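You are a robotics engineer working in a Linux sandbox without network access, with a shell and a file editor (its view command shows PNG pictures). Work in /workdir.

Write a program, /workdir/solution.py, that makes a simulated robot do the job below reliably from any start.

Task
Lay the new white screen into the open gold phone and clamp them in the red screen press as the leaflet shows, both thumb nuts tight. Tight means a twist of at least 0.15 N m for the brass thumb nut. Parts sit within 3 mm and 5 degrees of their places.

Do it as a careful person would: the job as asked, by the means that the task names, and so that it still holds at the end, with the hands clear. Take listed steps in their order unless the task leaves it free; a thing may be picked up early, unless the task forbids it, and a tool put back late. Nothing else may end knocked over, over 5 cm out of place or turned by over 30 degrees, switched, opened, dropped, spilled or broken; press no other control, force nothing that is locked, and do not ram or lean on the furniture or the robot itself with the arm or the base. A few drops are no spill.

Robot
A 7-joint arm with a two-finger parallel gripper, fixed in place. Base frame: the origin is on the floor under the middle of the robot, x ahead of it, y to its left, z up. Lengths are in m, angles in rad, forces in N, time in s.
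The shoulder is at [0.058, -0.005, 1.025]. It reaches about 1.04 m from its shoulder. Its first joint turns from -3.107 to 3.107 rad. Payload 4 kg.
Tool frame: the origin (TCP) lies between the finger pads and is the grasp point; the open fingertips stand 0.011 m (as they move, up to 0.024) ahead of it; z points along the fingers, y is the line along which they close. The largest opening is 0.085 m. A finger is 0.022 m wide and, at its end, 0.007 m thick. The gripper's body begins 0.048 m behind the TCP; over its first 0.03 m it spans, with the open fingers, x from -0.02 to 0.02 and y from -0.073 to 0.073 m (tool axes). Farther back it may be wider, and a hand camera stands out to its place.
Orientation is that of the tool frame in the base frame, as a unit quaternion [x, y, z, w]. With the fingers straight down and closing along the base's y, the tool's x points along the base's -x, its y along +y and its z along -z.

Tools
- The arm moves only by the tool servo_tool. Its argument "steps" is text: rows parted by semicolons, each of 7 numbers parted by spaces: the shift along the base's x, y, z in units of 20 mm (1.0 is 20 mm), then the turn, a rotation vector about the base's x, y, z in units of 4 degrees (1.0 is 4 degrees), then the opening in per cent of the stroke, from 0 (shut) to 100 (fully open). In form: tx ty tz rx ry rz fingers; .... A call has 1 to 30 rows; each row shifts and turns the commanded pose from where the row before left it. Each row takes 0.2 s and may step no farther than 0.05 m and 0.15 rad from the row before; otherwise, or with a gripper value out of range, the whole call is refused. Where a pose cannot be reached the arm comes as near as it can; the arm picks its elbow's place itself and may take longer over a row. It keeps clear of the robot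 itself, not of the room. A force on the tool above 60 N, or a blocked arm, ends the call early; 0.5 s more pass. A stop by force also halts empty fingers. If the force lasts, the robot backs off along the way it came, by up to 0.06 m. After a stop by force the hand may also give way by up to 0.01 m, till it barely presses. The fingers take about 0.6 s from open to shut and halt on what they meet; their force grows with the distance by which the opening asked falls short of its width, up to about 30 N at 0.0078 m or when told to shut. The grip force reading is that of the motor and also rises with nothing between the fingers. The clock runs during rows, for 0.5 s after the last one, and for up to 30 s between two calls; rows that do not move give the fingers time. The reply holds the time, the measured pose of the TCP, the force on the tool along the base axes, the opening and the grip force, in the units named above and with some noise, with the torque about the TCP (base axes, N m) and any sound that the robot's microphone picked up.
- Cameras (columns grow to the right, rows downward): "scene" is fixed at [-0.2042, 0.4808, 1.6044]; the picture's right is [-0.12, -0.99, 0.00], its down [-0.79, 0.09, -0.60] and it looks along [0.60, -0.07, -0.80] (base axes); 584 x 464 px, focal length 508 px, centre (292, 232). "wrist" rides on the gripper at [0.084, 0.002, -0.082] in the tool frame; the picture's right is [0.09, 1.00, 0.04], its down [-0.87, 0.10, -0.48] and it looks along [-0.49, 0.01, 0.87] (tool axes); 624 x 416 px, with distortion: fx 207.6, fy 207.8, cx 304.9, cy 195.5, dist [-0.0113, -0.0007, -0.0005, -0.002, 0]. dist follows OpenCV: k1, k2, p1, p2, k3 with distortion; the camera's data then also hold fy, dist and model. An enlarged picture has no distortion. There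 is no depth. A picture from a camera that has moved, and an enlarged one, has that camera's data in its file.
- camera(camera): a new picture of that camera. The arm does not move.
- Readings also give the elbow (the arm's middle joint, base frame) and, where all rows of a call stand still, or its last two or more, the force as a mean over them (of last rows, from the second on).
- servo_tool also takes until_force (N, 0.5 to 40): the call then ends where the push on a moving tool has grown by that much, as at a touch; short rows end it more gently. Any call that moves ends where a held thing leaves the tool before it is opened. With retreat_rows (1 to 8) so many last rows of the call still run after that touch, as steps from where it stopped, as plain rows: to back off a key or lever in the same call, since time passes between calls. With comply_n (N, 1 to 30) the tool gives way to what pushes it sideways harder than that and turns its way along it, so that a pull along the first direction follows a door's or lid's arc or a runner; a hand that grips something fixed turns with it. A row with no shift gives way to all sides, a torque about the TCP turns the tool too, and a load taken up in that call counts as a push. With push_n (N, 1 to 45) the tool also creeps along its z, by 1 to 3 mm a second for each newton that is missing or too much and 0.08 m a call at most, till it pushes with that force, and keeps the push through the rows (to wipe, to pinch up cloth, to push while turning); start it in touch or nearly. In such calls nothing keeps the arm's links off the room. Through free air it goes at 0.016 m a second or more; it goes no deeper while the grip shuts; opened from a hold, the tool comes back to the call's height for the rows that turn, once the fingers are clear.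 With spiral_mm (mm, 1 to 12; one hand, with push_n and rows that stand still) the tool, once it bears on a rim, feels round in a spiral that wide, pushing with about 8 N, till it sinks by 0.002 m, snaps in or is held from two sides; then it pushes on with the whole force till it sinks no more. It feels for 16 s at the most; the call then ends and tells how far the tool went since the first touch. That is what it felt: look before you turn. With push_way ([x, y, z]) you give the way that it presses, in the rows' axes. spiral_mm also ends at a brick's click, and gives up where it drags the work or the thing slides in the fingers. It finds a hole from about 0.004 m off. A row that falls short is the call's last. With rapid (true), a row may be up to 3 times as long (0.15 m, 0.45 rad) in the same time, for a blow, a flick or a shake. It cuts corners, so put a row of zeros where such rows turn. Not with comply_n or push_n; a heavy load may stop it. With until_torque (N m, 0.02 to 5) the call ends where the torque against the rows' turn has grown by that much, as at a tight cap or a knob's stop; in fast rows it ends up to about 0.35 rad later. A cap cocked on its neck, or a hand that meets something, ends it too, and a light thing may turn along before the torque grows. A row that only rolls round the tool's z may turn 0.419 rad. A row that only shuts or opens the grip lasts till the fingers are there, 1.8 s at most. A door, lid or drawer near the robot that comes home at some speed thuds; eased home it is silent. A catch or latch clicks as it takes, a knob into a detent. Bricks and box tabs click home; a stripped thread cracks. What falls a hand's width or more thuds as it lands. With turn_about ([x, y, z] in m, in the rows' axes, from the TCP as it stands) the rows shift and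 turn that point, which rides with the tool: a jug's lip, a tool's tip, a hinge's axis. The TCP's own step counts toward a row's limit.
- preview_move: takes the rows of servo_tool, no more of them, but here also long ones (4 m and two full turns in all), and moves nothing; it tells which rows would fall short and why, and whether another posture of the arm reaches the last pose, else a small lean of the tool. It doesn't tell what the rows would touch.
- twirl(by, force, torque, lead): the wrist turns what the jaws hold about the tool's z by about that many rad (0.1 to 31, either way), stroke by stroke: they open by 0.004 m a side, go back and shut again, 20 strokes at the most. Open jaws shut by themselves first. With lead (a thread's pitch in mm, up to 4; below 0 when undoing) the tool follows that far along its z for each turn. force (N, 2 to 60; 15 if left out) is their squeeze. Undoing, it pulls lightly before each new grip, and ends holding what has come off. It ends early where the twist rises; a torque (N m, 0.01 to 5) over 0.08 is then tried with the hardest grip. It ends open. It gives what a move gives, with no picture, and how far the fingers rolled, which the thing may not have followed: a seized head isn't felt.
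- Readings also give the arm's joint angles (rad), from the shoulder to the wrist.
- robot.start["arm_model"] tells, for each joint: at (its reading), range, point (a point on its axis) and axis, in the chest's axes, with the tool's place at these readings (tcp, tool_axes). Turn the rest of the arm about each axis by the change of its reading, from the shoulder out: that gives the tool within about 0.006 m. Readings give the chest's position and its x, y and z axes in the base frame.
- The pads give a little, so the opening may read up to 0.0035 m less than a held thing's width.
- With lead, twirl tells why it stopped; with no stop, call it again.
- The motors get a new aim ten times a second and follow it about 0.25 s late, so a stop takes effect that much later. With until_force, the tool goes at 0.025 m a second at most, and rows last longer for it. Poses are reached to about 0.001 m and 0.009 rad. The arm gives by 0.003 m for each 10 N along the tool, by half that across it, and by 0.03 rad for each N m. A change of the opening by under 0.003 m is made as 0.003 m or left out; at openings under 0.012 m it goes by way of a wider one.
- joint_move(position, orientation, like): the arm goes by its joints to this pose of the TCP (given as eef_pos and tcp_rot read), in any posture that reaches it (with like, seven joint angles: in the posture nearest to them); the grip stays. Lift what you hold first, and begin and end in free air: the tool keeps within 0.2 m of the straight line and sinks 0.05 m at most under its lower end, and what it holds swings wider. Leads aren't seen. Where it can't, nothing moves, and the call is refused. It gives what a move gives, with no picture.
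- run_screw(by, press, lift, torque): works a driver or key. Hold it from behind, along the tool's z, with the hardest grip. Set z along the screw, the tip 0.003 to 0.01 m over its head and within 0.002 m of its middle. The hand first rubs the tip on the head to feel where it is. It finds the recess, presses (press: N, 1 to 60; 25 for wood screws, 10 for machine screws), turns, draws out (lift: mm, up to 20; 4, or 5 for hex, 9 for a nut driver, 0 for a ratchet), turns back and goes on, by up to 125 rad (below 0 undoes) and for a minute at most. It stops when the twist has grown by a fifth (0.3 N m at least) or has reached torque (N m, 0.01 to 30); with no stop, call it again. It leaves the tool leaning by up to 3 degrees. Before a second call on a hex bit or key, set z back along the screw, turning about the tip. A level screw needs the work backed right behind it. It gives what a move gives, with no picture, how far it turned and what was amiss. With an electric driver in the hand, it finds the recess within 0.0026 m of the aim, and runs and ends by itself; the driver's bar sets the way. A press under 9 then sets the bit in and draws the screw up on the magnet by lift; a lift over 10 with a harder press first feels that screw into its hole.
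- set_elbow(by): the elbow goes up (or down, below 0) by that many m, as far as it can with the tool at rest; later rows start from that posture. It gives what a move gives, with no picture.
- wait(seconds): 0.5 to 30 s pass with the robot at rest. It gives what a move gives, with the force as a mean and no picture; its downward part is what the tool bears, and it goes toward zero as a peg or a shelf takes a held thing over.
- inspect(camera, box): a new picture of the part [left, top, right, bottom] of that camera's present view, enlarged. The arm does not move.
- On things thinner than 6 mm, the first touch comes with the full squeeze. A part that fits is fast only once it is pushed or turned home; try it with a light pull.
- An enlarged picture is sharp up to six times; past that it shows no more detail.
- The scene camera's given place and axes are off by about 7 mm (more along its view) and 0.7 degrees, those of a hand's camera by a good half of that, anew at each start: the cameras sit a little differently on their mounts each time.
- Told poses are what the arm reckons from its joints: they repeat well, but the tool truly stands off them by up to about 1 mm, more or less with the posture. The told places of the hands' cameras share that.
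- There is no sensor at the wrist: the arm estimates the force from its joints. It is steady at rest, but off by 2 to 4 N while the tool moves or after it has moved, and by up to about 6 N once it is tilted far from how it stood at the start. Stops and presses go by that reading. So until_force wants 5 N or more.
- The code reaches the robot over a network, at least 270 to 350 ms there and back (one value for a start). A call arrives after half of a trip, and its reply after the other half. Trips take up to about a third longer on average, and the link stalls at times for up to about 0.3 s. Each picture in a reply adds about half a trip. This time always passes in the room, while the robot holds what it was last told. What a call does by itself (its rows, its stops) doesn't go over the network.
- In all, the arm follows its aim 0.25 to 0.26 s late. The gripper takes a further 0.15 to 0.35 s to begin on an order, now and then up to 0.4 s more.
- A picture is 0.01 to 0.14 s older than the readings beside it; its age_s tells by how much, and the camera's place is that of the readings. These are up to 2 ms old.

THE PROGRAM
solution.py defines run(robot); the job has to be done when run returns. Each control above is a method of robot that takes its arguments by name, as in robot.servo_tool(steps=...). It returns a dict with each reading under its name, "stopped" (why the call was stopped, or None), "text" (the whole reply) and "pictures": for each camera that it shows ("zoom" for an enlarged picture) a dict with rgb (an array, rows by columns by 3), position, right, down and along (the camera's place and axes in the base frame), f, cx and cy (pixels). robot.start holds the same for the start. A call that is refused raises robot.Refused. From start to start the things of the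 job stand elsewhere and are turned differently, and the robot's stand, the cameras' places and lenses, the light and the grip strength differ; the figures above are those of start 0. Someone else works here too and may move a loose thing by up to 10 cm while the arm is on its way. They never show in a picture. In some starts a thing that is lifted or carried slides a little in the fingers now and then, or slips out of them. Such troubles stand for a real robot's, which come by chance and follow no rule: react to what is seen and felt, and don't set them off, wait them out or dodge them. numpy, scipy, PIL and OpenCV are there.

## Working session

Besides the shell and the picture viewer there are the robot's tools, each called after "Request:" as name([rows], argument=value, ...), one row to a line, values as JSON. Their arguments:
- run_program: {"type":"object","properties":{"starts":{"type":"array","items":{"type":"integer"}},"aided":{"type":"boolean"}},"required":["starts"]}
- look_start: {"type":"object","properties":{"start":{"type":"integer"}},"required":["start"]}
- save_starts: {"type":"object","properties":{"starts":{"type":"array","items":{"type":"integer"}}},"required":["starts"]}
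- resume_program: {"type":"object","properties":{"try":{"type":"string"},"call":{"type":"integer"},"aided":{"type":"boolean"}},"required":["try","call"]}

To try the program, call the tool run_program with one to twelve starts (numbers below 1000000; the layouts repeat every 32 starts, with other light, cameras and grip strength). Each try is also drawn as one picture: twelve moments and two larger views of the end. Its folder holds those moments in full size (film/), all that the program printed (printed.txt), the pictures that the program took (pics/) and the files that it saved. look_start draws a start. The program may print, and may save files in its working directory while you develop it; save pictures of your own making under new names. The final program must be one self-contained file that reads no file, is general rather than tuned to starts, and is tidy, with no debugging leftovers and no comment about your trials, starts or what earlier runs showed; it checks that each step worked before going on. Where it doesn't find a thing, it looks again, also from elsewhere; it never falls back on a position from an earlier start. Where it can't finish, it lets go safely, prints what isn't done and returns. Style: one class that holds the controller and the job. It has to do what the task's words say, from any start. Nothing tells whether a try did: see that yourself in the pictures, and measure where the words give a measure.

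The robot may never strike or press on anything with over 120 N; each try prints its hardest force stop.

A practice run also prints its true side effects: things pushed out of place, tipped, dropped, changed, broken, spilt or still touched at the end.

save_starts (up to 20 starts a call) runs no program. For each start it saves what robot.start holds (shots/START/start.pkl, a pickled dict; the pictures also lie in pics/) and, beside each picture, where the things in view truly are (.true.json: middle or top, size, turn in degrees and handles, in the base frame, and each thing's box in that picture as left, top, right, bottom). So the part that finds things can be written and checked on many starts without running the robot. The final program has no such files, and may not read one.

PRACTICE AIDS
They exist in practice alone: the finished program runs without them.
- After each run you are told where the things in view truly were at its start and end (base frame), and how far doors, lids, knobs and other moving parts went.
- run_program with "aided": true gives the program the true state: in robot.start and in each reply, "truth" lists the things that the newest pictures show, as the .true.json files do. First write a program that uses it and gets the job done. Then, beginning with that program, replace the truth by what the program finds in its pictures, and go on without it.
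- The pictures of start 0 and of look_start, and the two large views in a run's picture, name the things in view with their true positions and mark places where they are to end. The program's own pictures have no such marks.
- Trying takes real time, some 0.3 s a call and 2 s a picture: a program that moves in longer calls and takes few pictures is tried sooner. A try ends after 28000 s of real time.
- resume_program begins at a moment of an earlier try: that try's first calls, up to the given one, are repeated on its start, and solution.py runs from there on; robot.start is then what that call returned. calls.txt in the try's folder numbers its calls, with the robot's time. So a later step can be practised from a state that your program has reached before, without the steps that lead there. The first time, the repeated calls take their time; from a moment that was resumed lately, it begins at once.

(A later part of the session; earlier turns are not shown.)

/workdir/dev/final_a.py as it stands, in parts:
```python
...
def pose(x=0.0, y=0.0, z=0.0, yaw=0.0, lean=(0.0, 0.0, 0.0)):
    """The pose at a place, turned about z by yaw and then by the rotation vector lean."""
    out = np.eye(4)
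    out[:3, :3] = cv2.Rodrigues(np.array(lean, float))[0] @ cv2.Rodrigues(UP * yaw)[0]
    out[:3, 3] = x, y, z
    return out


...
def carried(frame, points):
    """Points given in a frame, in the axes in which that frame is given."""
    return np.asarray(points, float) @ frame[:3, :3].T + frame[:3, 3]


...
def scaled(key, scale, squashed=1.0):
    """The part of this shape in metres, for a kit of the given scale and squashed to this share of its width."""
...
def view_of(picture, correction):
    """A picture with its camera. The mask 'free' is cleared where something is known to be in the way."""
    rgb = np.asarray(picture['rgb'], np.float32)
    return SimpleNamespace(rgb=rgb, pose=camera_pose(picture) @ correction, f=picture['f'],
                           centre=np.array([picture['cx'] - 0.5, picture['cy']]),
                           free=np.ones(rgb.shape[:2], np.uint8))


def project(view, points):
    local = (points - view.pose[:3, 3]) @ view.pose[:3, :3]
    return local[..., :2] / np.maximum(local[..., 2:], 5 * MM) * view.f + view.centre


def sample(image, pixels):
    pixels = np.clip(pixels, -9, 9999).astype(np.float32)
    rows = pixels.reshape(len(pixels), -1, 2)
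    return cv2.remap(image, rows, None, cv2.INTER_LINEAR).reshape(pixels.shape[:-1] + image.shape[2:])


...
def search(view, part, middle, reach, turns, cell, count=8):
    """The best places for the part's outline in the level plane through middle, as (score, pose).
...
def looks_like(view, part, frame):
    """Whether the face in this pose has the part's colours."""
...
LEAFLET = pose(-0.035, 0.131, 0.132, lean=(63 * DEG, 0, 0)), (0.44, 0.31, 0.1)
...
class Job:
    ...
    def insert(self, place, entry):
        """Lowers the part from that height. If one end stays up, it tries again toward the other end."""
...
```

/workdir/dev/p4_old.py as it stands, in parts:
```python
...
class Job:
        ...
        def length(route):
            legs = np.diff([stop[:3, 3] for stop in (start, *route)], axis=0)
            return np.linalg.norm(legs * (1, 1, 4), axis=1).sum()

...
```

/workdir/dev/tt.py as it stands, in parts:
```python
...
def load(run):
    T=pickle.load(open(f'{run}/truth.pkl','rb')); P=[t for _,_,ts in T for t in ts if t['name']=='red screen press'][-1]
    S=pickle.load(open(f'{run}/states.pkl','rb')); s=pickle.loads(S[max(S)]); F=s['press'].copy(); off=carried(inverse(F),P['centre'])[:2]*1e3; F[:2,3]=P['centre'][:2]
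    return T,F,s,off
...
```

```bash
cd /workdir && sed -n 1000,1483p solution.py
```

```text
        raise RuntimeError('it is nowhere to be seen')

    def measure(self, item, earlier=()):
        """Looks for a part near its last place. Earlier views help to tell which way it leans."""
        def merit(each):
            shares = [fit([old], each.part.edges, each.pose, [0.002] * 6, 1.2 * MM)[1] for old in earlier]
            surprise = min(0.03, np.dot((10, 0.3), deviation(each.part, each.pose, item.pose)))
            return each.share + sum(shares) - 0.05 * tilt_of(each.pose) - surprise

        parts, middle, reach = guises(item.part.kind, self.scale), pose(*item.pose[:3, 3]), (0.025, 0.025)
        view, found = self.look_at(item.part, item.pose, 0.022), []
        for part in parts:
            found += [sighting([view], part, item.pose, near * MM) for near in (1, 2.5)]
            found += spot(view, part, middle, reach, attitudes(part), 2)
        if max(each.share for each in found) < 0.88:
            for part, height in product(parts, (-0.016, -0.008, 0, 0.008, 0.016)):
                found += spot(view, part, middle @ pose(z=height), reach, attitudes(part, True), 1)
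        return max(filter(self.plausible, found), default=None, key=merit), view

    def measure_held(self):
        """Finds how the part lies in the fingers now. Tells whether it could be made out."""
        part, guess = self.held.part, self.tool @ self.held.pose

        def merit(each):
            off_centre = abs((inverse(self.tool) @ each.pose @ pose(z=-part.size[2] / 2))[1, 3])
            return each.share - np.dot((4, 0.3), deviation(part, each.pose, guess)) - 150 * max(0, off_centre - MM)

        view = self.look_at(part, guess, 0.012)
        best = sighting([view], part, guess, 2 * MM)
        if merit(best) < 0.85:
            closing = guess[:3, :3].T @ self.tool[:3, 1]
            swings = [[pose(lean=closing * swing * DEG)] for swing in range(-32, 33, 8)]
            best = max([best, *spot(view, part, guess, (0.025, 0.025), swings, 1)], key=merit)
        if best.share > 0.6:
            nearest = min(alike(part, best.pose), key=lambda twin: np.linalg.norm(twin - guess))
            self.held.pose = inverse(self.tool) @ nearest
        return best.share > 0.6

    # ------------------------------------------------------------------------------------ handling

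    def set_fingers(self, opening):
        self.opening = opening
        self.follow([self.aim] * 2)

    def close_on(self, part):
        """Shuts the fingers on a part: gently on a hard one, and in one firm go on the foam."""
        if part.kind != 'pad':
            self.set_fingers(part.size[1] + 1 * MM)
        self.set_fingers(part.size[1] - SQUEEZE.get(part.kind, 0.009))
        if self.reading['grip_force'] < 2 or self.reading['width'] > part.size[1] + 3 * MM:
            raise RuntimeError('the fingers missed it')

    def plan_grasp(self, part, frame):
        """The tool pose that takes the part by its sides, above its underside and with its top in view."""
        costs, tools = [], []
        for yaw in np.arange(0, 360, 15 if part.kind == 'washer' else 30 if part.round else 180) * DEG:
            for swing in np.arange(-44, 45, 4) * DEG:
                aside = np.clip(swing / (10 * DEG), -1, 1) * 0.006
                depth = part.depth - (0.011 - abs(aside)) * abs(np.sin(swing))
                for shift in (0,) if part.round else (0, -0.009, 0.009):
                    costs.append(3 * abs(swing) + 0.5 * bool(swing) + 50 * abs(shift) + 30 * max(0, swing - 24 * DEG))
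                    tools.append(frame @ pose(shift, 0, -depth, yaw) @ pose(lean=(0, swing, 0))
                                 @ pose(-aside, 0, fingertip(part.size[1])) @ FINGERS_DOWN)
        return tools[np.argmin(costs + self.hindrance(tools, part.size[1] + PLAY))]

    def approach(self, kind, searches=2):
        """Measures a part from close above, and from the sides if it is unclear. If it is gone, it is sought anew."""
        item, views, misses = self.last_known(kind), [], len(self.not_there[kind])
        unclear = misses > 0
        for count in range(6):
            self.opening = item.part.size[1] + 0.024
            aside = circle(0.035)[3 * (misses + count) % 10] if unclear else pose()
            grasp = self.plan_grasp(item.part, item.pose if item.part.round else upright(item.pose))
            with suppress(RuntimeError):
                self.hover(item, aside @ grasp, 0.022 if views else 0.06)
            seen, view = self.measure(item, views[-2:])
            if not seen:
                break
            distance, angle = deviation(item.part, seen.pose, item.pose)
            item, self.expected[kind], unclear = seen, seen.pose, seen.share < 0.85
            if count >= (3 if unclear else 1) and distance < 4 * MM and angle < 8 * DEG:
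                return item
            views.append(view)
        self.not_there[kind].append(item.pose)
        self.forget(kind)
        if not searches:
            raise RuntimeError('it could not be measured')
        return self.approach(kind, searches - 1)

    def has_room(self, item, grasp, overlap):
        """Whether the hand spares the studs and the layers on the press, and cuts no box by more than overlap."""
        opening = item.part.size[1] + PLAY
        layers = [] if self.touches_stack(item) else self.laid
        spared = [(each.pose, each.part.size, 0) for each in layers if not self.on_stud(each)]
        return self.gaps([grasp], opening, spared).min() > -1.5 * MM and self.gaps([grasp], opening).min() > -overlap

    def can_take(self, item):
        """Whether the part lies so that the fingers may get round its middle."""
        part, grasp = item.part, self.plan_grasp(item.part, item.pose)
        leaning = part.kind != 'nut' and abs(grasp[2, 1]) > np.sin(22 * DEG)
        cramped = not self.has_room(item, grasp, (3.5 if self.tried else 6) * MM)
        return self.on_stud(item) or not (leaning or cramped or self.times_tried(grasp if part.round else item.pose))

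    def easiest_grasp(self, part, frame):
        """The rough grasp with the most room for a part in this pose, after its cost."""
        tools = rough_grasps(part, frame)
        costs = np.mean([self.hindrance(tools, part.size[1] + play) for play in (PLAY, 2 * PLAY)], axis=0)
        costs += [60 * apart(tool, frame) for tool in tools]
        return costs.min(), tools[costs.argmin()]

    def work_free(self, item):
        """Puts a part that is hard to take back where it was found, if any grip will do for that, or shoves it."""
        self.doubt_stack()
        _, grasp = self.easiest_grasp(item.part, item.pose)
        if item.part.round or self.times_tried(grasp) or not self.has_room(item, grasp, 2 * MM):
            self.shove(item)
        else:
            if apart(item.pose, self.homes.get(len(self.laid), item.pose)) < 5 * MM:
                self.homes[len(self.laid)] = self.roomier(item)
            self.pick(item, grasp)
            self.let_go()

    def roomier(self, item):
        """A pose close by at which the hand has more room to take the part."""
        grasp, shifts = self.plan_grasp(item.part, upright(item.pose)), circle(0.015)
        costs = self.hindrance([shift @ grasp for shift in shifts], item.part.size[1] + PLAY)
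        return shifts[costs.argmin()] @ upright(item.pose)

    def prospect(self, item, shift):
        """A cost for where a part would lie flat after this shift: hard to take, blocked, or off the mat."""
        part = item.part
        foot = carried(item.pose, bounds(part.size))[:, 2].min()
        frame = pose(*item.pose[:2, 3] + shift[:2], foot + part.size[2], yaw_of(item.pose))
        cramped, _ = self.easiest_grasp(part, frame)
        body = carried(frame, filled(bounds(part.size), 6))
        blocked = np.any([gap_to(box, size, body) < margin for box, size, margin in self.obstacles()], axis=0).mean()
        beyond = abs(carried(inverse(self.bench @ MAT[0]), frame[:3, 3])) - np.array(MAT[1]) / 2 + 0.02
        return cramped + 40 * blocked + 300 * max(0, *beyond[:2])

    def shove(self, item):
        """Pushes a part by its side, or else drags it by its top, to where it is easier to take."""
        part, options, self.opening = item.part, [], 0.0

        def best_tool(at):
            tools = [at @ pose(z=fingertip(0), yaw=yaw * DEG) @ FINGERS_DOWN for yaw in range(0, 360, 90)]
            return min(zip(self.hindrance(tools, 0), tools), key=lambda option: option[0])

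        top_cost, top = best_tool(upright(item.pose))
        for side in range(0, 360, 45 if part.round else 90):
            rim = item.pose @ pose(yaw=side * DEG) @ pose(part.size[int(side % 180 > 0)] / 2)
            beside = upright(rim) @ pose(0.016, 0, -3 * MM)
            cost, tool = best_tool(beside)
            to_rim = -0.007 * beside[:3, 0]
            for distance in (0.025,) if part.round else (0.015, 0.03):
                shift = -distance * beside[:3, 0]
                prospect = self.prospect(item, shift) + 50 * distance
                options.append((prospect + 2 * cost, self.push, tool, [to_rim, to_rim + shift]))
                options.append((prospect + 2 * top_cost + 4 + 20 * tilt_of(item.pose), self.stroke, top, [shift]))
        _, action, tool, shifts = min(options, key=lambda option: option[0])
        self.tried.append(tool)
        self.hover(item, tool)
        action(tool, [pose(*shift) for shift in shifts])
        self.expected[part.kind] = pose(*0.6 * shifts[-1]) @ item.pose

    def push(self, tool, moves):
        """Lowers the fingertips beside a part and makes these moves, as far as nothing holds them back."""
        if self.feel(pose(z=-0.006) @ tool):
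            self.rise(0.7 * MM)
        self.follow(self.way([move @ self.aim for move in moves], 3 * MM), until_force=2 * TOUCH)
        self.move(pose(*-0.3 * moves[0][:2, 3], 0.004) @ self.aim)
        self.rise(0.03)

    def stroke(self, tool, moves):
        """Sets the fingertips on a part and makes these moves under light pressure."""
        if not self.feel(pose(z=-0.008) @ tool):
            raise RuntimeError('the fingertips do not meet it')
        self.follow(self.way([move @ self.aim for move in moves], 3 * MM), push_n=8)
        self.rise(0.03)

    def hover(self, item, tool, least=0.022):
        """Goes to that far behind the pose, keeping clear of the part that is to be handled there."""
        self.loose.append(item)
        try:
            goal = self.stand_off(tool, least)
            if not close_to(self.aim, goal, 0.008, 10 * DEG):
                self.travel(goal)
        finally:
            self.loose.pop()

    def pick(self, item, grasp):
        """Grips the part and lifts it a little."""
        part = item.part
        self.tried.append(grasp)
        self.hover(item, grasp)
        self.opening = part.size[1] + PLAY
        self.move(self.stand_off(grasp, part.depth + 0.004))
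        self.feel(grasp)
        if not close_to(self.tool, grasp, 2.5 * MM + max(0, part.depth - part.size[2]) / 2):
            raise RuntimeError('the fingers do not get round it')
        self.close_on(part)
        if part.kind == 'pad':
            part = scaled('pad', self.scale, self.reading['width'] / part.size[1])
        home = self.homes.setdefault(len(self.laid), item.pose)
        self.held = SimpleNamespace(part=part, pose=inverse(self.tool) @ item.pose, home=home)
        self.tried.clear()
        self.rise(self.over_studs(part, item.pose) + 0.005 if self.on_stud(item) else 0.018)
        self.measure_held()

    def over_studs(self, part, frame):
        """How far a part has to be lifted from this pose to be above the studs."""
        return (self.studs()[0] - frame)[2, 3] + part.size[2]

    def release(self):
        """Opens the fingers, only slightly if they are empty, and draws the hand back."""
        width = scaled(self.held.part.kind, self.scale).size[1] if self.held else self.reading['width']
        self.held = None
        self.set_fingers(width + (0.003 if self.reading['grip_force'] < EMPTY_GRIP else 0.012))
        self.move(self.aim @ pose(z=-0.025), pace=0.01)

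    def tool_for(self, place):
        """The tool pose that puts the held part at the place."""
        return place @ inverse(self.held.pose)

    def bring(self, place, height):
        """Carries the part to that height over its place. Returns the place, turned as suits the arm."""
        places = alike(self.held.part, place)
        tools = [self.tool_for(each) for each in places]
        room = self.gaps([pose(z=height) @ tool for tool in tools], self.opening + 0.02).min(axis=0)
        costs = [self.strain(tool) + 0.2 * abs(self.bearing(tool)[3] - self.bearing(self.tool)[3]) for tool in tools]
        place = places[np.argmin(costs + np.maximum(0, 8 * MM - room) / MM)]
        self.travel(self.tool_for(pose(z=height) @ place))
        for _ in range(3):
            before = self.held.pose
            if not self.measure_held():
                raise RuntimeError('it cannot be made out in the fingers')
            self.move(self.tool_for(pose(z=height) @ place))
            if deviation(self.held.part, self.held.pose, before)[0] < 0.7 * MM:
                break
        return place

    def rub(self, radius):
        """Circles with the part under light pressure, so that it slips off a rim or a chamfer."""
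        middle = pose(z=-1.5 * MM) @ self.aim
        self.follow([shift @ middle for shift in circle(radius)])

    def lower(self, place):
        """Lowers the part by touch to the place. A nut stops where its thread begins."""
        slack = (2.6 if self.held.part.kind == 'nut' else 1.3) * MM
        for radius in (0.9 * MM, 1.4 * MM, 2 * MM, None):
            self.feel(self.tool_for(pose(z=-0.003) @ place))
            if not radius or (self.tool @ self.held.pose - place)[2, 3] < slack:
                break
            self.rub(radius)

    def insert(self, place, entry):
        """Lowers the part from that height. If one end stays up, it tries again toward the other end."""
        for _ in range(4):
            self.move(self.tool_for(pose(z=entry) @ place), pace=0.01)
            self.lower(place)
            self.measure_held()
            lies = self.tool @ self.held.pose
            if carried(lies, bounds(self.held.part.size))[:, 2].max() < place[2, 3] + 2 * MM:
                return
            downhill = lies[:2, 2] / max(np.linalg.norm(lies[:2, 2]), 0.5 * DEG)
            place = pose(*0.7 * MM * downhill) @ place
        raise RuntimeError('it does not go down into its place')

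    def put(self, x, z):
        """Lays the held part at this place on the press and lets go."""
        part, place = self.held.part, self.on_press(x, z)
        on_stud, self.expected[part.kind] = part.round or part.kind == 'bar', place
        place = self.bring(place, self.over_studs(part, place) + 0.015 if on_stud else 0.027)
        place_on_press = inverse(self.press) @ place
        self.check_press(place)
        place = self.press @ place_on_press
        # The fingertips come down first if the part has slid up in them, and beside the thin screen.
        depth = -carried(inverse(self.held.pose), fingers(self.reading['width'])[0])[:, 2].min()
        short = depth - 1 * MM if part.kind == 'screen' else max(0, depth - part.depth)
        if on_stud:
            self.insert(pose(z=self.over_studs(part, place) - 0.005) @ place, 0.008)
            # A washer is not pressed down, as that would tip the bar.
            self.lower(pose(z=short + 0.003 * (part.kind == 'washer')) @ place)
        else:
            self.insert(pose(z=short) @ place, 0.007)
        self.release()

    def turn_over(self, nut):
        """Sets an upturned nut on a free spot of the mat and turns it there: onto its edge, and then upright."""
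        _, width, height = nut.part.size
        lift = pose(z=0.02)

        def grip(at, z, lean):
            held_by_corner = pose(0.0075, 0, fingertip(width) - 0.0035) @ FINGERS_DOWN
            return at @ pose(z=z, lean=(0, lean * DEG, 0)) @ held_by_corner

        grid = product(np.arange(-0.28, 0.29, 0.04), (-0.055, 0), (0,), np.arange(12) * 30 * DEG)
        spots = [self.bench @ MAT[0] @ pose(*numbers) for numbers in grid]
        costs = sum(self.hindrance([grip(at, z, lean) for at in spots], opening) for z, lean, opening in
                    ((height, -55, width + 0.02), (width, -30, width), (height / 2, 0, 0.01),
                     (width / 2, 35, width + 0.02)))
        at = spots[np.argmin(costs + [3 * apart(each, nut.pose) for each in spots])]
        self.pick(nut, self.plan_grasp(nut.part, nut.pose))
        self.expected['nut'] = at @ pose(z=height)
        self.lower(self.bring(at @ pose(z=height), 0.02))
        self.release()
        for z in (height / 2, width / 2):
            self.move(lift @ grip(at, z, -55))
            self.feel(grip(at, z, -55))
            self.close_on(nut.part)
            self.move(lift @ self.aim, lift @ grip(at, width / 2, 35))
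            self.feel(grip(at, height, 35))
            self.release()

    def let_go(self):
        """Frees the hand. What it holds stays on its stud, goes back where it was found, or else straight down."""
        if self.held and not self.on_stud(self.in_hand()):
            with suppress(RuntimeError, self.robot.Refused):
                self.expected[self.held.part.kind] = self.held.home
                self.rise(0.01)
                self.bring(self.held.home, 0.02)
        with suppress(RuntimeError, self.robot.Refused):
            if self.held:
                self.feel(pose(z=(self.bench - self.aim)[2, 3]) @ self.aim)
        with suppress(RuntimeError, self.robot.Refused):
            self.release()

    # --------------------------------------------------------------------------------------- steps

    def lies_true(self, item, leeway=1.0):
        """Whether the part lies in the next place on the press."""
        place = self.on_press(*PLAN[len(self.laid)][1:])
        _, angle = deviation(item.part, item.pose, place)
        errors = apart(item.pose, place), abs(item.pose - place)[2, 3], angle
        limits = 1.9 * MM, 3 * MM, (3.5 if self.on_stud(item) else 2.2) * DEG
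        return max(np.divide(errors, limits)) < leeway and not item.part.upturned

    def look_again(self, kind):
        """Measures a part that has just been left in its place."""
        item, _ = self.measure(self.last_known(kind))
        if not item:
            raise RuntimeError('it is not in its place')
        self.expected[kind] = item.pose
        return item

    def bed_in(self, screen):
        """Slides the screen onto the phone's middle and circles with it, so that it sinks into the frame."""
        phone, self.opening = self.laid[-1].pose, 0.012
        lies = upright(screen.pose)
        wanted = pose(*phone[:2, 3], lies[2, 3], yaw_of(lies) + wrapped(yaw_of(phone) - yaw_of(lies), np.pi))
        tools = [twin @ pose(z=fingertip(self.opening)) @ FINGERS_DOWN for twin in alike(screen.part, lies)]
        tool = max(tools, key=lambda each: each[:3, 0] @ self.tool[:3, 0])
        self.move(pose(z=0.01) @ tool)
        self.stroke(tool, [shift @ wanted @ inverse(lies) for shift in [pose(), *circle(1 * MM)]])

    def doubt_stack(self):
        """Notes that the loose layers on the press may have been knocked, if the hand is near them."""
        if self.laid and not self.on_stud(self.laid[-1]) and apart(self.tool, self.press) < 0.14:
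            self.stack_in_doubt = True

    def touches_stack(self, item):
        body = carried(item.pose, filled(bounds(item.part.size), 15))
        return any(gap_to(top.pose, top.part.size, body).min() < 6 * MM for top in self.laid[-1:])

    def check_stack(self):
        """Holds the part aside and makes sure that the one laid last has not been knocked out of its place."""
        turn = yaw_of(inverse(self.press) @ self.tool @ self.held.pose)
        self.travel(self.tool_for(self.on_press(0, PLAN[len(self.laid)][2]) @ pose(0, -0.08, 0.02, turn)))
        top = self.laid.pop()
        seen, _ = self.measure(top)
        if not seen or not self.lies_true(seen):
            self.expected[top.part.kind] = (seen or top).pose
            raise RuntimeError(f'the {top.part.name} under it has to be looked at again')
        self.laid.append(seen)

    def made_ready(self, item):
        """Frees a part or turns it over until it lies so that it can be taken."""
        for _ in range(5):
            if not self.can_take(item):
                self.work_free(item)
            elif item.part.upturned:
                self.turn_over(item)
            else:
                break
            item = self.approach(item.part.kind)
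        if item.part.upturned:
            raise RuntimeError('it lies upside down')
        return item

    def lay_next(self):
        """Fetches the next part, lays it in its place and checks how it lies."""
        kind, x, z = PLAN[len(self.laid)]
        item, leeway = self.approach(kind), 2.5 if kind == 'screen' else 1.0
        if self.stack_in_doubt and self.laid and not self.touches_stack(item):
            # The step before is taken up again, so that the hand does not work beside a knocked stack.
            top = self.laid.pop()
            self.expected = {top.part.kind: top.pose}
            self.loose.append(item)
            return
        if not self.lies_true(item, leeway):
            item = self.made_ready(item)
            self.pick(item, self.plan_grasp(item.part, item.pose))
            if self.stack_in_doubt and self.laid:
                self.check_stack()
            self.put(x, z)
            item = self.look_again(kind)
        if kind == 'screen' and self.lies_true(item, leeway):
            self.bed_in(item)
            item = self.look_again(kind)
        if not self.lies_true(item):
            raise RuntimeError('it does not lie true')
        self.laid.append(item)
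        del self.expected[kind]
        self.stack_in_doubt = False

    def gap_under(self, nut):
        """How far a nut still stands above its washer."""
        return (nut.pose - self.on_press(0, NUT_SEAT))[2, 3]

    def turn_nut(self, nut, angle, squeeze, twist):
        """Screws a nut on by that angle at the most. Tells whether it came tight."""
        part = nut.part
        stud = min(self.studs(), key=lambda each: apart(each, nut.pose))
        height = (nut.pose - stud)[2, 3] - part.depth + fingertip(part.size[1])
        grasp = stud @ pose(z=height, yaw=150 * DEG) @ FINGERS_DOWN
        self.opening = part.size[1] + 0.014
        self.travel(grasp @ pose(z=-0.025))
        self.check_press(stud)
        self.move(grasp, pace=0.01)
        reply = self.robot.twirl(by=float(angle), force=squeeze, torque=twist, lead=PITCH)
        self.note(reply)
        self.release()
        expected = pose(z=-reply['fingers rolled'] / (2 * np.pi) * PITCH * MM) @ nut.pose
        seen = sighting([self.look_at(part, expected, 0.012)], part, expected)
        if seen.share < 0.6 or apart(seen.pose, stud) > 4 * MM:
            raise RuntimeError('a nut cannot be made out on its stud')
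        nut.pose = seen.pose
        stop = reply['stopped'] or ''
        slipping = re.search(r'at about ([\d.]+) N m', stop)
        tight = 'torque asked for' in stop or bool(slipping) and float(slipping[1]) >= LEAST_TWIST
        return tight and self.gap_under(nut) < 2.5 * MM

    def tighten(self):
        """Runs both nuts down and then tightens them in turn, so that the bar stays level."""
        nuts, tight_in_a_row = self.laid[-2:], 0
        for nut in nuts[::-1] * 5:
            turns = (self.gap_under(nut) / MM - 0.8) / PITCH
            if turns > 0.5:
                self.turn_nut(nut, min(2 * np.pi * turns, 16), LIGHT_GRIP, TWIST)
        # Weak fingers slip round a tight nut before they reach the full twist.
        for twist, nut in product([TWIST] * 6 + [LEAST_TWIST] * 4, nuts):
            tight_in_a_row = tight_in_a_row + 1 if self.turn_nut(nut, np.pi, FIRM_GRIP, twist) else 0
            if tight_in_a_row == 4:
                self.tight = True
                return
        raise RuntimeError('they do not come tight')

    def steps_left(self):
        """What is still to do, in words and as a method."""
        steps = [('measuring the screen press', self.measure_press)] * (not self.calibrated)
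        steps += [('finding the screen press again', self.find_press_again)] * self.press_moved
        for kind, x, _ in PLAN[len(self.laid):]:
            side = '' if not x else 'left ' if x < 0 else 'right '
            steps.append((f"laying the {side}{SHAPES[kind]['name']}", self.lay_next))
        return steps + [('tightening the thumb nuts', self.tighten)] * (not self.tight)

    def run(self):
        failed = []
        while self.steps_left() and failed.count(self.steps_left()[0][0]) < TRIES:
            words, step = self.steps_left()[0]
            try:
                step()
            except (RuntimeError, ValueError, cv2.error, self.robot.Refused) as trouble:
                print(f'Trouble in {words}: {trouble}.')
                failed.append(words)
                self.doubt_stack()
                self.let_go()
        with suppress(RuntimeError, self.robot.Refused):
            self.rise(0.1)
        left = ', '.join(words for words, _ in self.steps_left())
        print(f'Not done: {left}.' if left else 'Done: all parts are in the press and both nuts are tight.')


def run(robot):
    Job(robot).run()
```

```bash
cd /workdir && cat dev/build.sh; ls; ls runs 2>/dev/null | tail -20; cat dev/x0.py dev/x1.py; cat dev/p9_debug.py
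```

```text
#!/bin/bash
cd /workdir; cat dev/p1_geo.py dev/p2_parts.py dev/p3_vision.py dev/p4_job.py > solution.py
[ "$1" = final ] || cat dev/p9_debug.py $@ >> solution.py
python3 -c "import solution"; rm -rf __pycache__
dev
pics
runs
shots
solution.py
start0
v
053_start130
053_start131
053_start132
053_start133
054_start124
055_start134
055_start135
055_start136
055_start137
055_start138
055_start139
055_start140
055_start141
055_start142
055_start143
055_start154
055_start156
056_start143
057_start143
058_start143
_init=Job.__init__
def _i(j,r):
    if 'wrist' not in r.start['pictures']: r.start['pictures']['wrist']=r.r.camera(camera='wrist')['pictures']['wrist']
    if 'eef_pos' not in r.start: r.start.update({k:v for k,v in r.r.wait(seconds=.5).items() if k!='pictures'})
    _init(j,r)
Job.__init__=_i
_run0=Job.run
_sl=Job.steps_left
Job.steps_left=lambda j: _sl(j) if len(j.laid)<5 and _N[0]<330 else []
def _x(j):
    _load(j,'056_start143',140); j.aim=j.tool; j.forget('plate'); j.stack_in_doubt=True; j.opening=j.reading['width']; j.rise(.05); _run0(j)
Job.run=_x


# ======================================================================= development appendix
import pickle as _pk, traceback as _tb, time as _time
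np.set_printoptions(suppress=True, precision=1, linewidth=200)
_F=[None]; _V=[]; _N=[0]; _T={}; _TR=[]
def _log(*a):
    print(f'[{_N[0]}]',*a,file=_F[0],flush=True)
def _s(F): return as_step(F)*[1e3,1e3,1e3,57.3,57.3,57.3]
def _rel(j,F):
    L=inverse(j.press)@F; l=lean_of(L[:3,2]); return np.r_[L[:3,3]*1e3,l[:2]/DEG,yaw_of(pose(lean=-l)@L)/DEG]
class _R:
    def __init__(s,r): s.r=r; s.start=r.start; s.Refused=r.Refused
    def __getattr__(s,n):
        def f(**k):
            o=getattr(s.r,n)(**k); _N[0]+=1
            if o.get('truth'): _TR.append((_N[0],n,o['truth']))
            if 'eef_pos' in o:
                print(f"      .{_N[0]} {n} {({a:b for a,b in k.items() if a!='steps'}) or ''} t{o['clock']} p{np.array(o['eef_pos'])*1e3} F{o['wrist_force']} M{o['moment']} w{o['width']*1e3:.1f} g{o['grip_force']} j7 {o['joint angles']}",file=_F[0])
                extra=[l for l in o['text'].split('\n') if l.split(':')[0] not in('clock','eef_pos','tcp_rot','wrist_force','moment','width','grip_force','joint angles','elbow','chest position','chest axes',"joints allow a turn about the tool's z of")]
                if (o['stopped'] and 'as much as was asked' not in o['stopped']) or n!='servo_tool' or 'sound' in o['text'] or 'heard' in o['text']: _log('   >',' / '.join(extra).replace("the force on the tool changed by as much as was asked; the commanded pose now lies on the row's line, as far along as the tool got",'force')[:500],'|',o['stopped'] if n!='servo_tool' else '')
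            return o
        return f
def _wrap(name,after):
    orig=getattr(Job,name)
    def f(j,*a,**k):
        if name in('lay_next','tighten','put','let_go','shove','work_free','turn_over'): _T[_N[0]]=_pk.dumps({a:b for a,b in vars(j).items() if a not in('robot','reading')}); _log('--',name,PLAN[len(j.laid)][0] if name=='lay_next' else '') if name!='put' else 0
        try: o=orig(j,*a,**k)
        except Exception as e:
            if not getattr(e,'seen',0): _log('FAIL',name,e if isinstance(e,RuntimeError) else _tb.format_exc()); e.seen=1
            raise
        t=after(j,o,*a,**k)
        if t is not None: _log(name,*t)
        return o
    setattr(Job,name,f)
def _keep(j,v,*a,**k):
    _V.append(dict(n=_N[0],rgb=v.rgb.astype(np.uint8),pose=v.pose.copy(),f=v.f,centre=v.centre,free=v.free,press=j.press,scale=j.scale,tool=j.tool,w=j.reading['width'],fits=[]))
def _it(j,i):
    if i is None: return 'None'
    kd='upturned_'*i.part.upturned+i.part.kind; _V[-1]['fits'].append((kd,i.pose)); return f'{kd} {_rel(j,i.pose)} q{i.share:.2f}'
def _held(j,o):
    F=j.tool@j.held.pose; _V[-1]['fits'].append((j.held.part.kind,F)); v=SimpleNamespace(**_V[-1]); v.rgb=v.rgb.astype(np.float32)
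    L=inverse(pose(z=fingertip(j.reading['width']))@FINGERS_DOWN)@j.held.pose; l=lean_of(L[:3,2])
    return j.held.part.kind,np.r_[L[:3,3]*1e3,l[:2]/DEG,yaw_of(pose(lean=-l)@L)/DEG],f"q{sighting([v],j.held.part,F).share:.2f} w{j.reading['width']*1e3:.1f}/{j.held.part.size[1]*1e3:.1f}"
_wrap('look',_keep)
_wrap('measure_press',lambda j,o:([_rel(j,b)[:2] for b in j.bottles],_s(j.correction),j.press[:3,3]*1e3,round(yaw_of(j.press)/DEG,2),round(j.scale,4)))
_wrap('adjust',lambda j,o,m:([round(float(np.mean(abs(x.error)<3*x.slack)),2) for x in m],) if len(m)==6 else None)
def _cp(j,o,place):
    v=SimpleNamespace(**_V[-1]); v.rgb=v.rgb.astype(np.float32); part=scaled('press',j.scale)
    F,_=fit([v],part.outline,v.press,(0.01,0.01,1e-6,1e-6,1e-6,0.05),5*MM); _V[-1]['fits'].append(('press',F))
    return _rel(SimpleNamespace(press=v.press),F)[[0,1,5]],f'd{apart(F@inverse(v.press)@place,place)*1e3:.1f}',[round(float(fit([v],part.outline[part.outline[:,a]!=0],F,[.001]*6,MM)[1]),2) for a in (3,4)],'MOVED'*(not np.allclose(v.press,j.press))
_wrap('check_press',_cp)
def _tn(j,o,nut,*a): _V[-1]['fits'].append(('nut',nut.pose)); return _rel(j,nut.pose),f'gap {j.gap_under(nut)*1e3:.1f}',o
_wrap('turn_nut',_tn)
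_wrap('survey',lambda j,o,*a,**k:(a,*['\n        '+_it(j,i) for i in j.loose]))
_wrap('measure',lambda j,o,*a,**k:(_it(j,o[0]),))
_wrap('measure_held',_held)
_wrap('feel',lambda j,o,*a,**k:(_rel(j,j.tool@j.held.pose),o,j.reading['wrist_force']) if j.held else None)
_wrap('rub',lambda j,o,*a,**k:(_rel(j,j.tool@j.held.pose),j.reading['wrist_force']))
def _ps(j,o,tool,moves): return _rel(j,tool@pose(z=fingertip(0))@FINGERS_DOWN),'by',j.press[:3,:3].T@(moves[-1]@tool-tool)[:3,3]*1e3
_wrap('push',_ps); _wrap('stroke',_ps)
for _n in ('lay_next','approach','work_free','shove','turn_over','pick','put','tighten','let_go','travel','move'): _wrap(_n,lambda *a,**k:None)
def run(robot):
    _F[0]=open('dbg.txt','w'); t0=_time.process_time(); j=Job(_R(robot))
    try: j.run()
    except Exception: _log(_tb.format_exc()); print(_tb.format_exc()[-90:])
    if 'truth' in robot.start:
        for c in ('scene','wrist'): j.robot.camera(camera=c)
        _pk.dump(_TR,open('truth.pkl','wb'))
    _log('END',j.reading['clock'],'cpu',round(_time.process_time()-t0)); _F[0].close(); _pk.dump(_V,open('views.pkl','wb')); _T[_N[0]]=_pk.dumps({a:b for a,b in vars(j).items() if a not in('robot','reading')}); _pk.dump(_T,open('states.pkl','wb'))
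def _load(j,name,n): vars(j).update(_pk.loads(_pk.load(open(f'/workdir/runs/{name}/states.pkl','rb'))[n])); _N[0]=n; vars(j).pop('tried',0)
_wrap('sight_press',lambda j,o,*a:(a,o,j.press[:3,3]*1e3,round(yaw_of(j.press)/DEG,2)))
```

```bash
cd /workdir && ls shots | tr '\n' ' '; ls shots/1 shots/1/pics; cat dev/p1_geo.py dev/p2_parts.py dev/p3_vision.py dev/p4_job.py | diff - dev/final_a.py; python - <<'E'
import json,glob
f=glob.glob('/workdir/shots/1/pics/*scene*.true.json')[0]
d=json.load(open(f))
for t in (d if isinstance(d,list) else d.get('things',d)):
    print(str(t)[:230])
E
```

```text
0 1 10 11 12 13 14 15 16 17 18 19 2 20 21 22 23 24 25 26 27 28 29 3 30 31 36 4 41 48 49 5 6 68 7 73 8 80 81 9 shots/1:
pics
start.pkl

shots/1/pics:
000_scene.json
000_scene.png
000_scene.true.json
000_wrist.json
000_wrist.png
000_wrist.true.json
574c574
<             if 'push_n' not in options and not close_to(self.tool, goal, 0.012, 5 * DEG):
---
>             if not close_to(self.tool, goal, 0.012, 5 * DEG):
1153,1154d1152
<             # A long part that leans sideways is mostly wedged, and then slides only along its length.
<             wedged = 0 if part.round or side % 180 == 0 else abs(item.pose[2, 1])
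1157c1155
<                 prospect = self.prospect(item, shift) + 50 * distance + 100 * wedged
---
>                 prospect = self.prospect(item, shift) + 50 * distance
{'name': 'green silicone mould', 'centre': [0.308, 0.571, 0.781], 'size': [0.122, 0.055, 0.009], 'yaw': 46.0, 'tilt': 0, 'foot_top_z': [0.776, 0.785], 'box': [170, 275, 244, 337]}
{'name': 'open gold phone', 'centre': [0.582, 0.31, 0.779], 'size': [0.11, 0.051, 0.007], 'yaw': 68.0, 'tilt': 0, 'foot_top_z': [0.776, 0.783], 'box': [334, 187, 396, 219]}
{'name': 'new white screen', 'centre': [0.19, 0.69, 0.777], 'size': [0.108, 0.048, 0.002], 'yaw': 69.0, 'tilt': 0, 'foot_top_z': [0.776, 0.778], 'box': [73, 340, 152, 389]}
{'name': 'blue foam pad', 'centre': [0.527, 0.376, 0.78], 'size': [0.11, 0.051, 0.007], 'yaw': 60.0, 'tilt': 0, 'foot_top_z': [0.776, 0.784], 'box': [300, 202, 363, 239]}
{'name': 'silver pressure plate', 'centre': [0.252, 0.628, 0.779], 'size': [0.114, 0.052, 0.006], 'yaw': 61.0, 'tilt': 0, 'foot_top_z': [0.776, 0.782], 'box': [124, 305, 203, 359]}
{'name': 'yellow cross bar', 'centre': [0.373, 0.425, 0.78], 'size': [0.178, 0.022, 0.007], 'yaw': -44.0, 'tilt': 0, 'foot_top_z': [0.776, 0.783], 'box': [255, 249, 343, 311]}
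{'name': 'white washer', 'centre': [0.65, 0.294, 0.778], 'size': [0.021, 0.021, 0.005], 'yaw': 148.0, 'tilt': 0, 'foot_top_z': [0.776, 0.781], 'box': [367, 178, 377, 186]}
{'name': 'white washer', 'centre': [0.68, 0.261, 0.778], 'size': [0.021, 0.021, 0.005], 'yaw': 150.0, 'tilt': 0, 'foot_top_z': [0.776, 0.781], 'box': [382, 170, 393, 178]}
{'name': 'brass thumb nut', 'centre': [0.591, 0.212, 0.776], 'size': [0.026, 0.026, 0.013], 'yaw': 75.0, 'tilt': 0, 'foot_top_z': [0.769, 0.782], 'box': [410, 196, 424, 208]}
{'name': 'brass thumb nut', 'centre': [0.719, 0.283, 0.776], 'size': [0.026, 0.026, 0.013], 'yaw': 141.0, 'tilt': 0, 'foot_top_z': [0.769, 0.782], 'box': [369, 158, 382, 168]}
{'name': 'water bottle cap', 'centre': [0.816, 0.297, 0.93], 'size': [0.038, 0.037, 0.016], 'yaw': -62.0, 'tilt': 0, 'foot_top_z': [0.922, 0.938], 'box': [363, 65, 382, 81]}
{'name': 'water bottle', 'centre': [0.816, 0.297, 0.849], 'size': [0.068, 0.068, 0.172], 'yaw': -62.0, 'tilt': 0, 'foot_top_z': [0.763, 0.935], 'box': [351, 78, 387, 151]}
```

```bash
cd /workdir && cat > dev/leaf.py <<'E'
import pickle,sys,numpy as np,cv2
sys.path.insert(0,'/workdir/dev')
import final_a as S
tiles=[]
for n in range(32):
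    st=pickle.load(open(f'/workdir/shots/{n}/start.pkl','rb'))
    v=S.view_of(st['pictures']['scene'],np.eye(4))
    turns=[S.pose(yaw=y*S.DEG) for y in range(0,180,4)]
    f=[(s,fr) for p in (S.scaled('press',k) for k in (.88,.95,1.02)) for s,fr in S.search(v,p,S.pose(.45,0,.78),(.45,.75),turns,.004,30) if s>.6 and S.looks_like(v,p,fr)]
    if not f: print(n,'none'); tiles.append(np.zeros((200,300,3),np.uint8)); continue
    fr=max(f,key=lambda e:e[0])[1]; fr=fr@S.pose(yaw=np.pi*(fr[:2,1]@fr[:2,3]<0))
    L=fr@S.pose(z=-.018)@S.LEAFLET[0]
    xs,ys=np.meshgrid(np.linspace(-.23,.23,300),np.linspace(.16,-.16,200))
    im=S.sample(v.rgb,S.project(v,S.carried(L,np.dstack([xs,ys,0*xs])))).astype(np.uint8).copy()
    cv2.putText(im,str(n),(2,14),0,.5,(255,0,0),2); tiles.append(im)
M=np.vstack([np.hstack(tiles[i:i+6]+[np.zeros_like(tiles[0])]*(6-len(tiles[i:i+6]))) for i in range(0,32,6)])
cv2.imwrite('/workdir/v/leaf.png',M[...,::-1])
E
python dev/leaf.py; rm -rf dev/__pycache__
```

```text
(no output)
```

View /workdir/v/leaf.png

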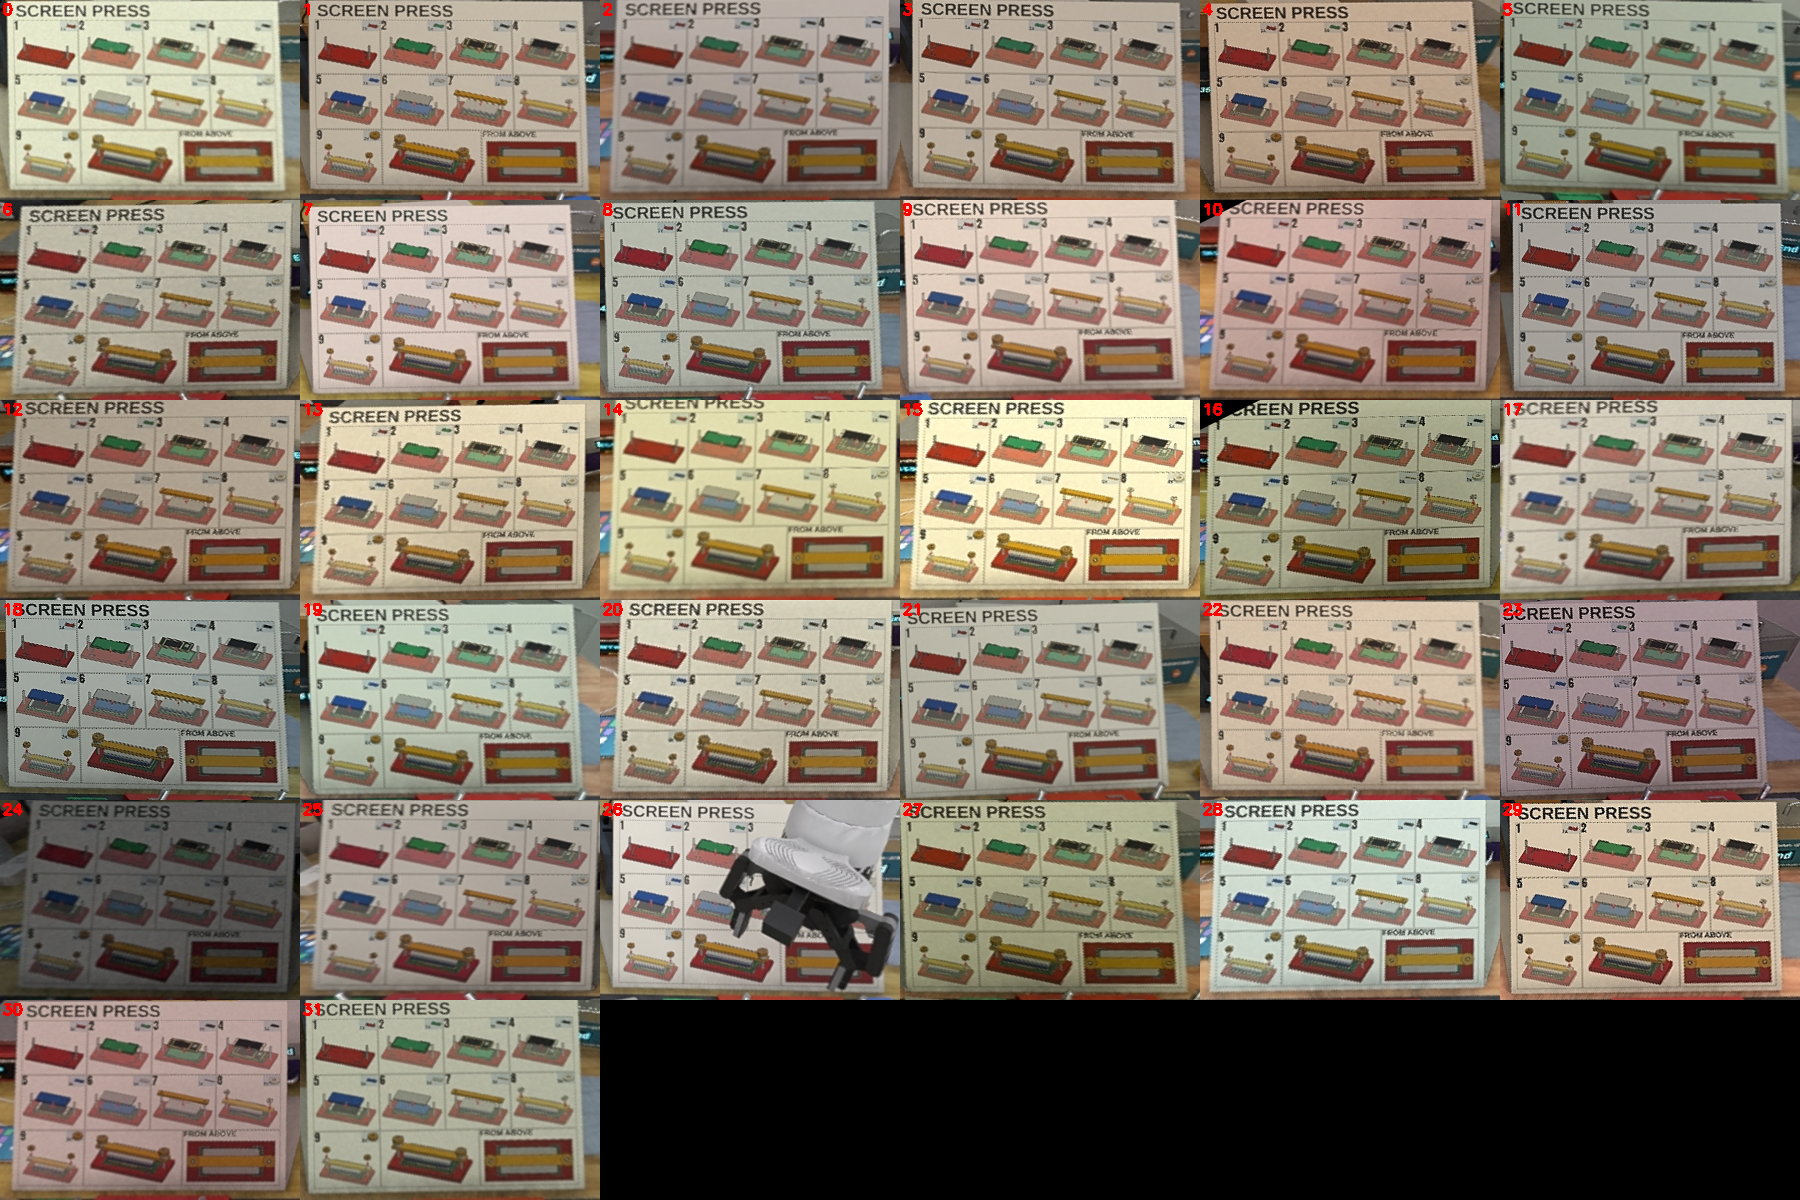

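```bash
cd /workdir && python - <<'E'
p='dev/p4_job.py'; s=open(p).read()
a="""            # A long part that leans sideways is mostly wedged, and then slides only along its length.
            wedged = 0 if part.round or side % 180 == 0 else abs(item.pose[2, 1])
"""
assert a in s
s=s.replace(a,'').replace(' + 50 * distance + 100 * wedged',' + 50 * distance')
open(p,'w').write('\n\n'+s.lstrip('\n'))
E
dev/build.sh final; diff solution.py dev/final_a.py; cp solution.py dev/final_b.py; cat dev/nuts.sh
```

```text
513,514d512
< 
< 
576c574
<             if 'push_n' not in options and not close_to(self.tool, goal, 0.012, 5 * DEG):
---
>             if not close_to(self.tool, goal, 0.012, 5 * DEG):
#!/bin/bash
for d in /workdir/runs/$1_*; do echo ${d##*start} $(grep -m1 measure_press $d/dbg.txt | awk '{print $NF}') $(grep -B1 'measure_held nut' $d/dbg.txt | grep -o ' g[0-9.]*' | head -1) $(grep -c turn_nut $d/dbg.txt) $(grep 'fingers rolled' $d/dbg.txt | tail -7 | sed 's/.*rolled: \([0-9.]*\) . strokes: \([0-9]*\).*| \(.\).*/\1:\2\3/') gaps $(grep turn_nut $d/dbg.txt | tail -2 | awk '{print $(NF-1)}'); done
```

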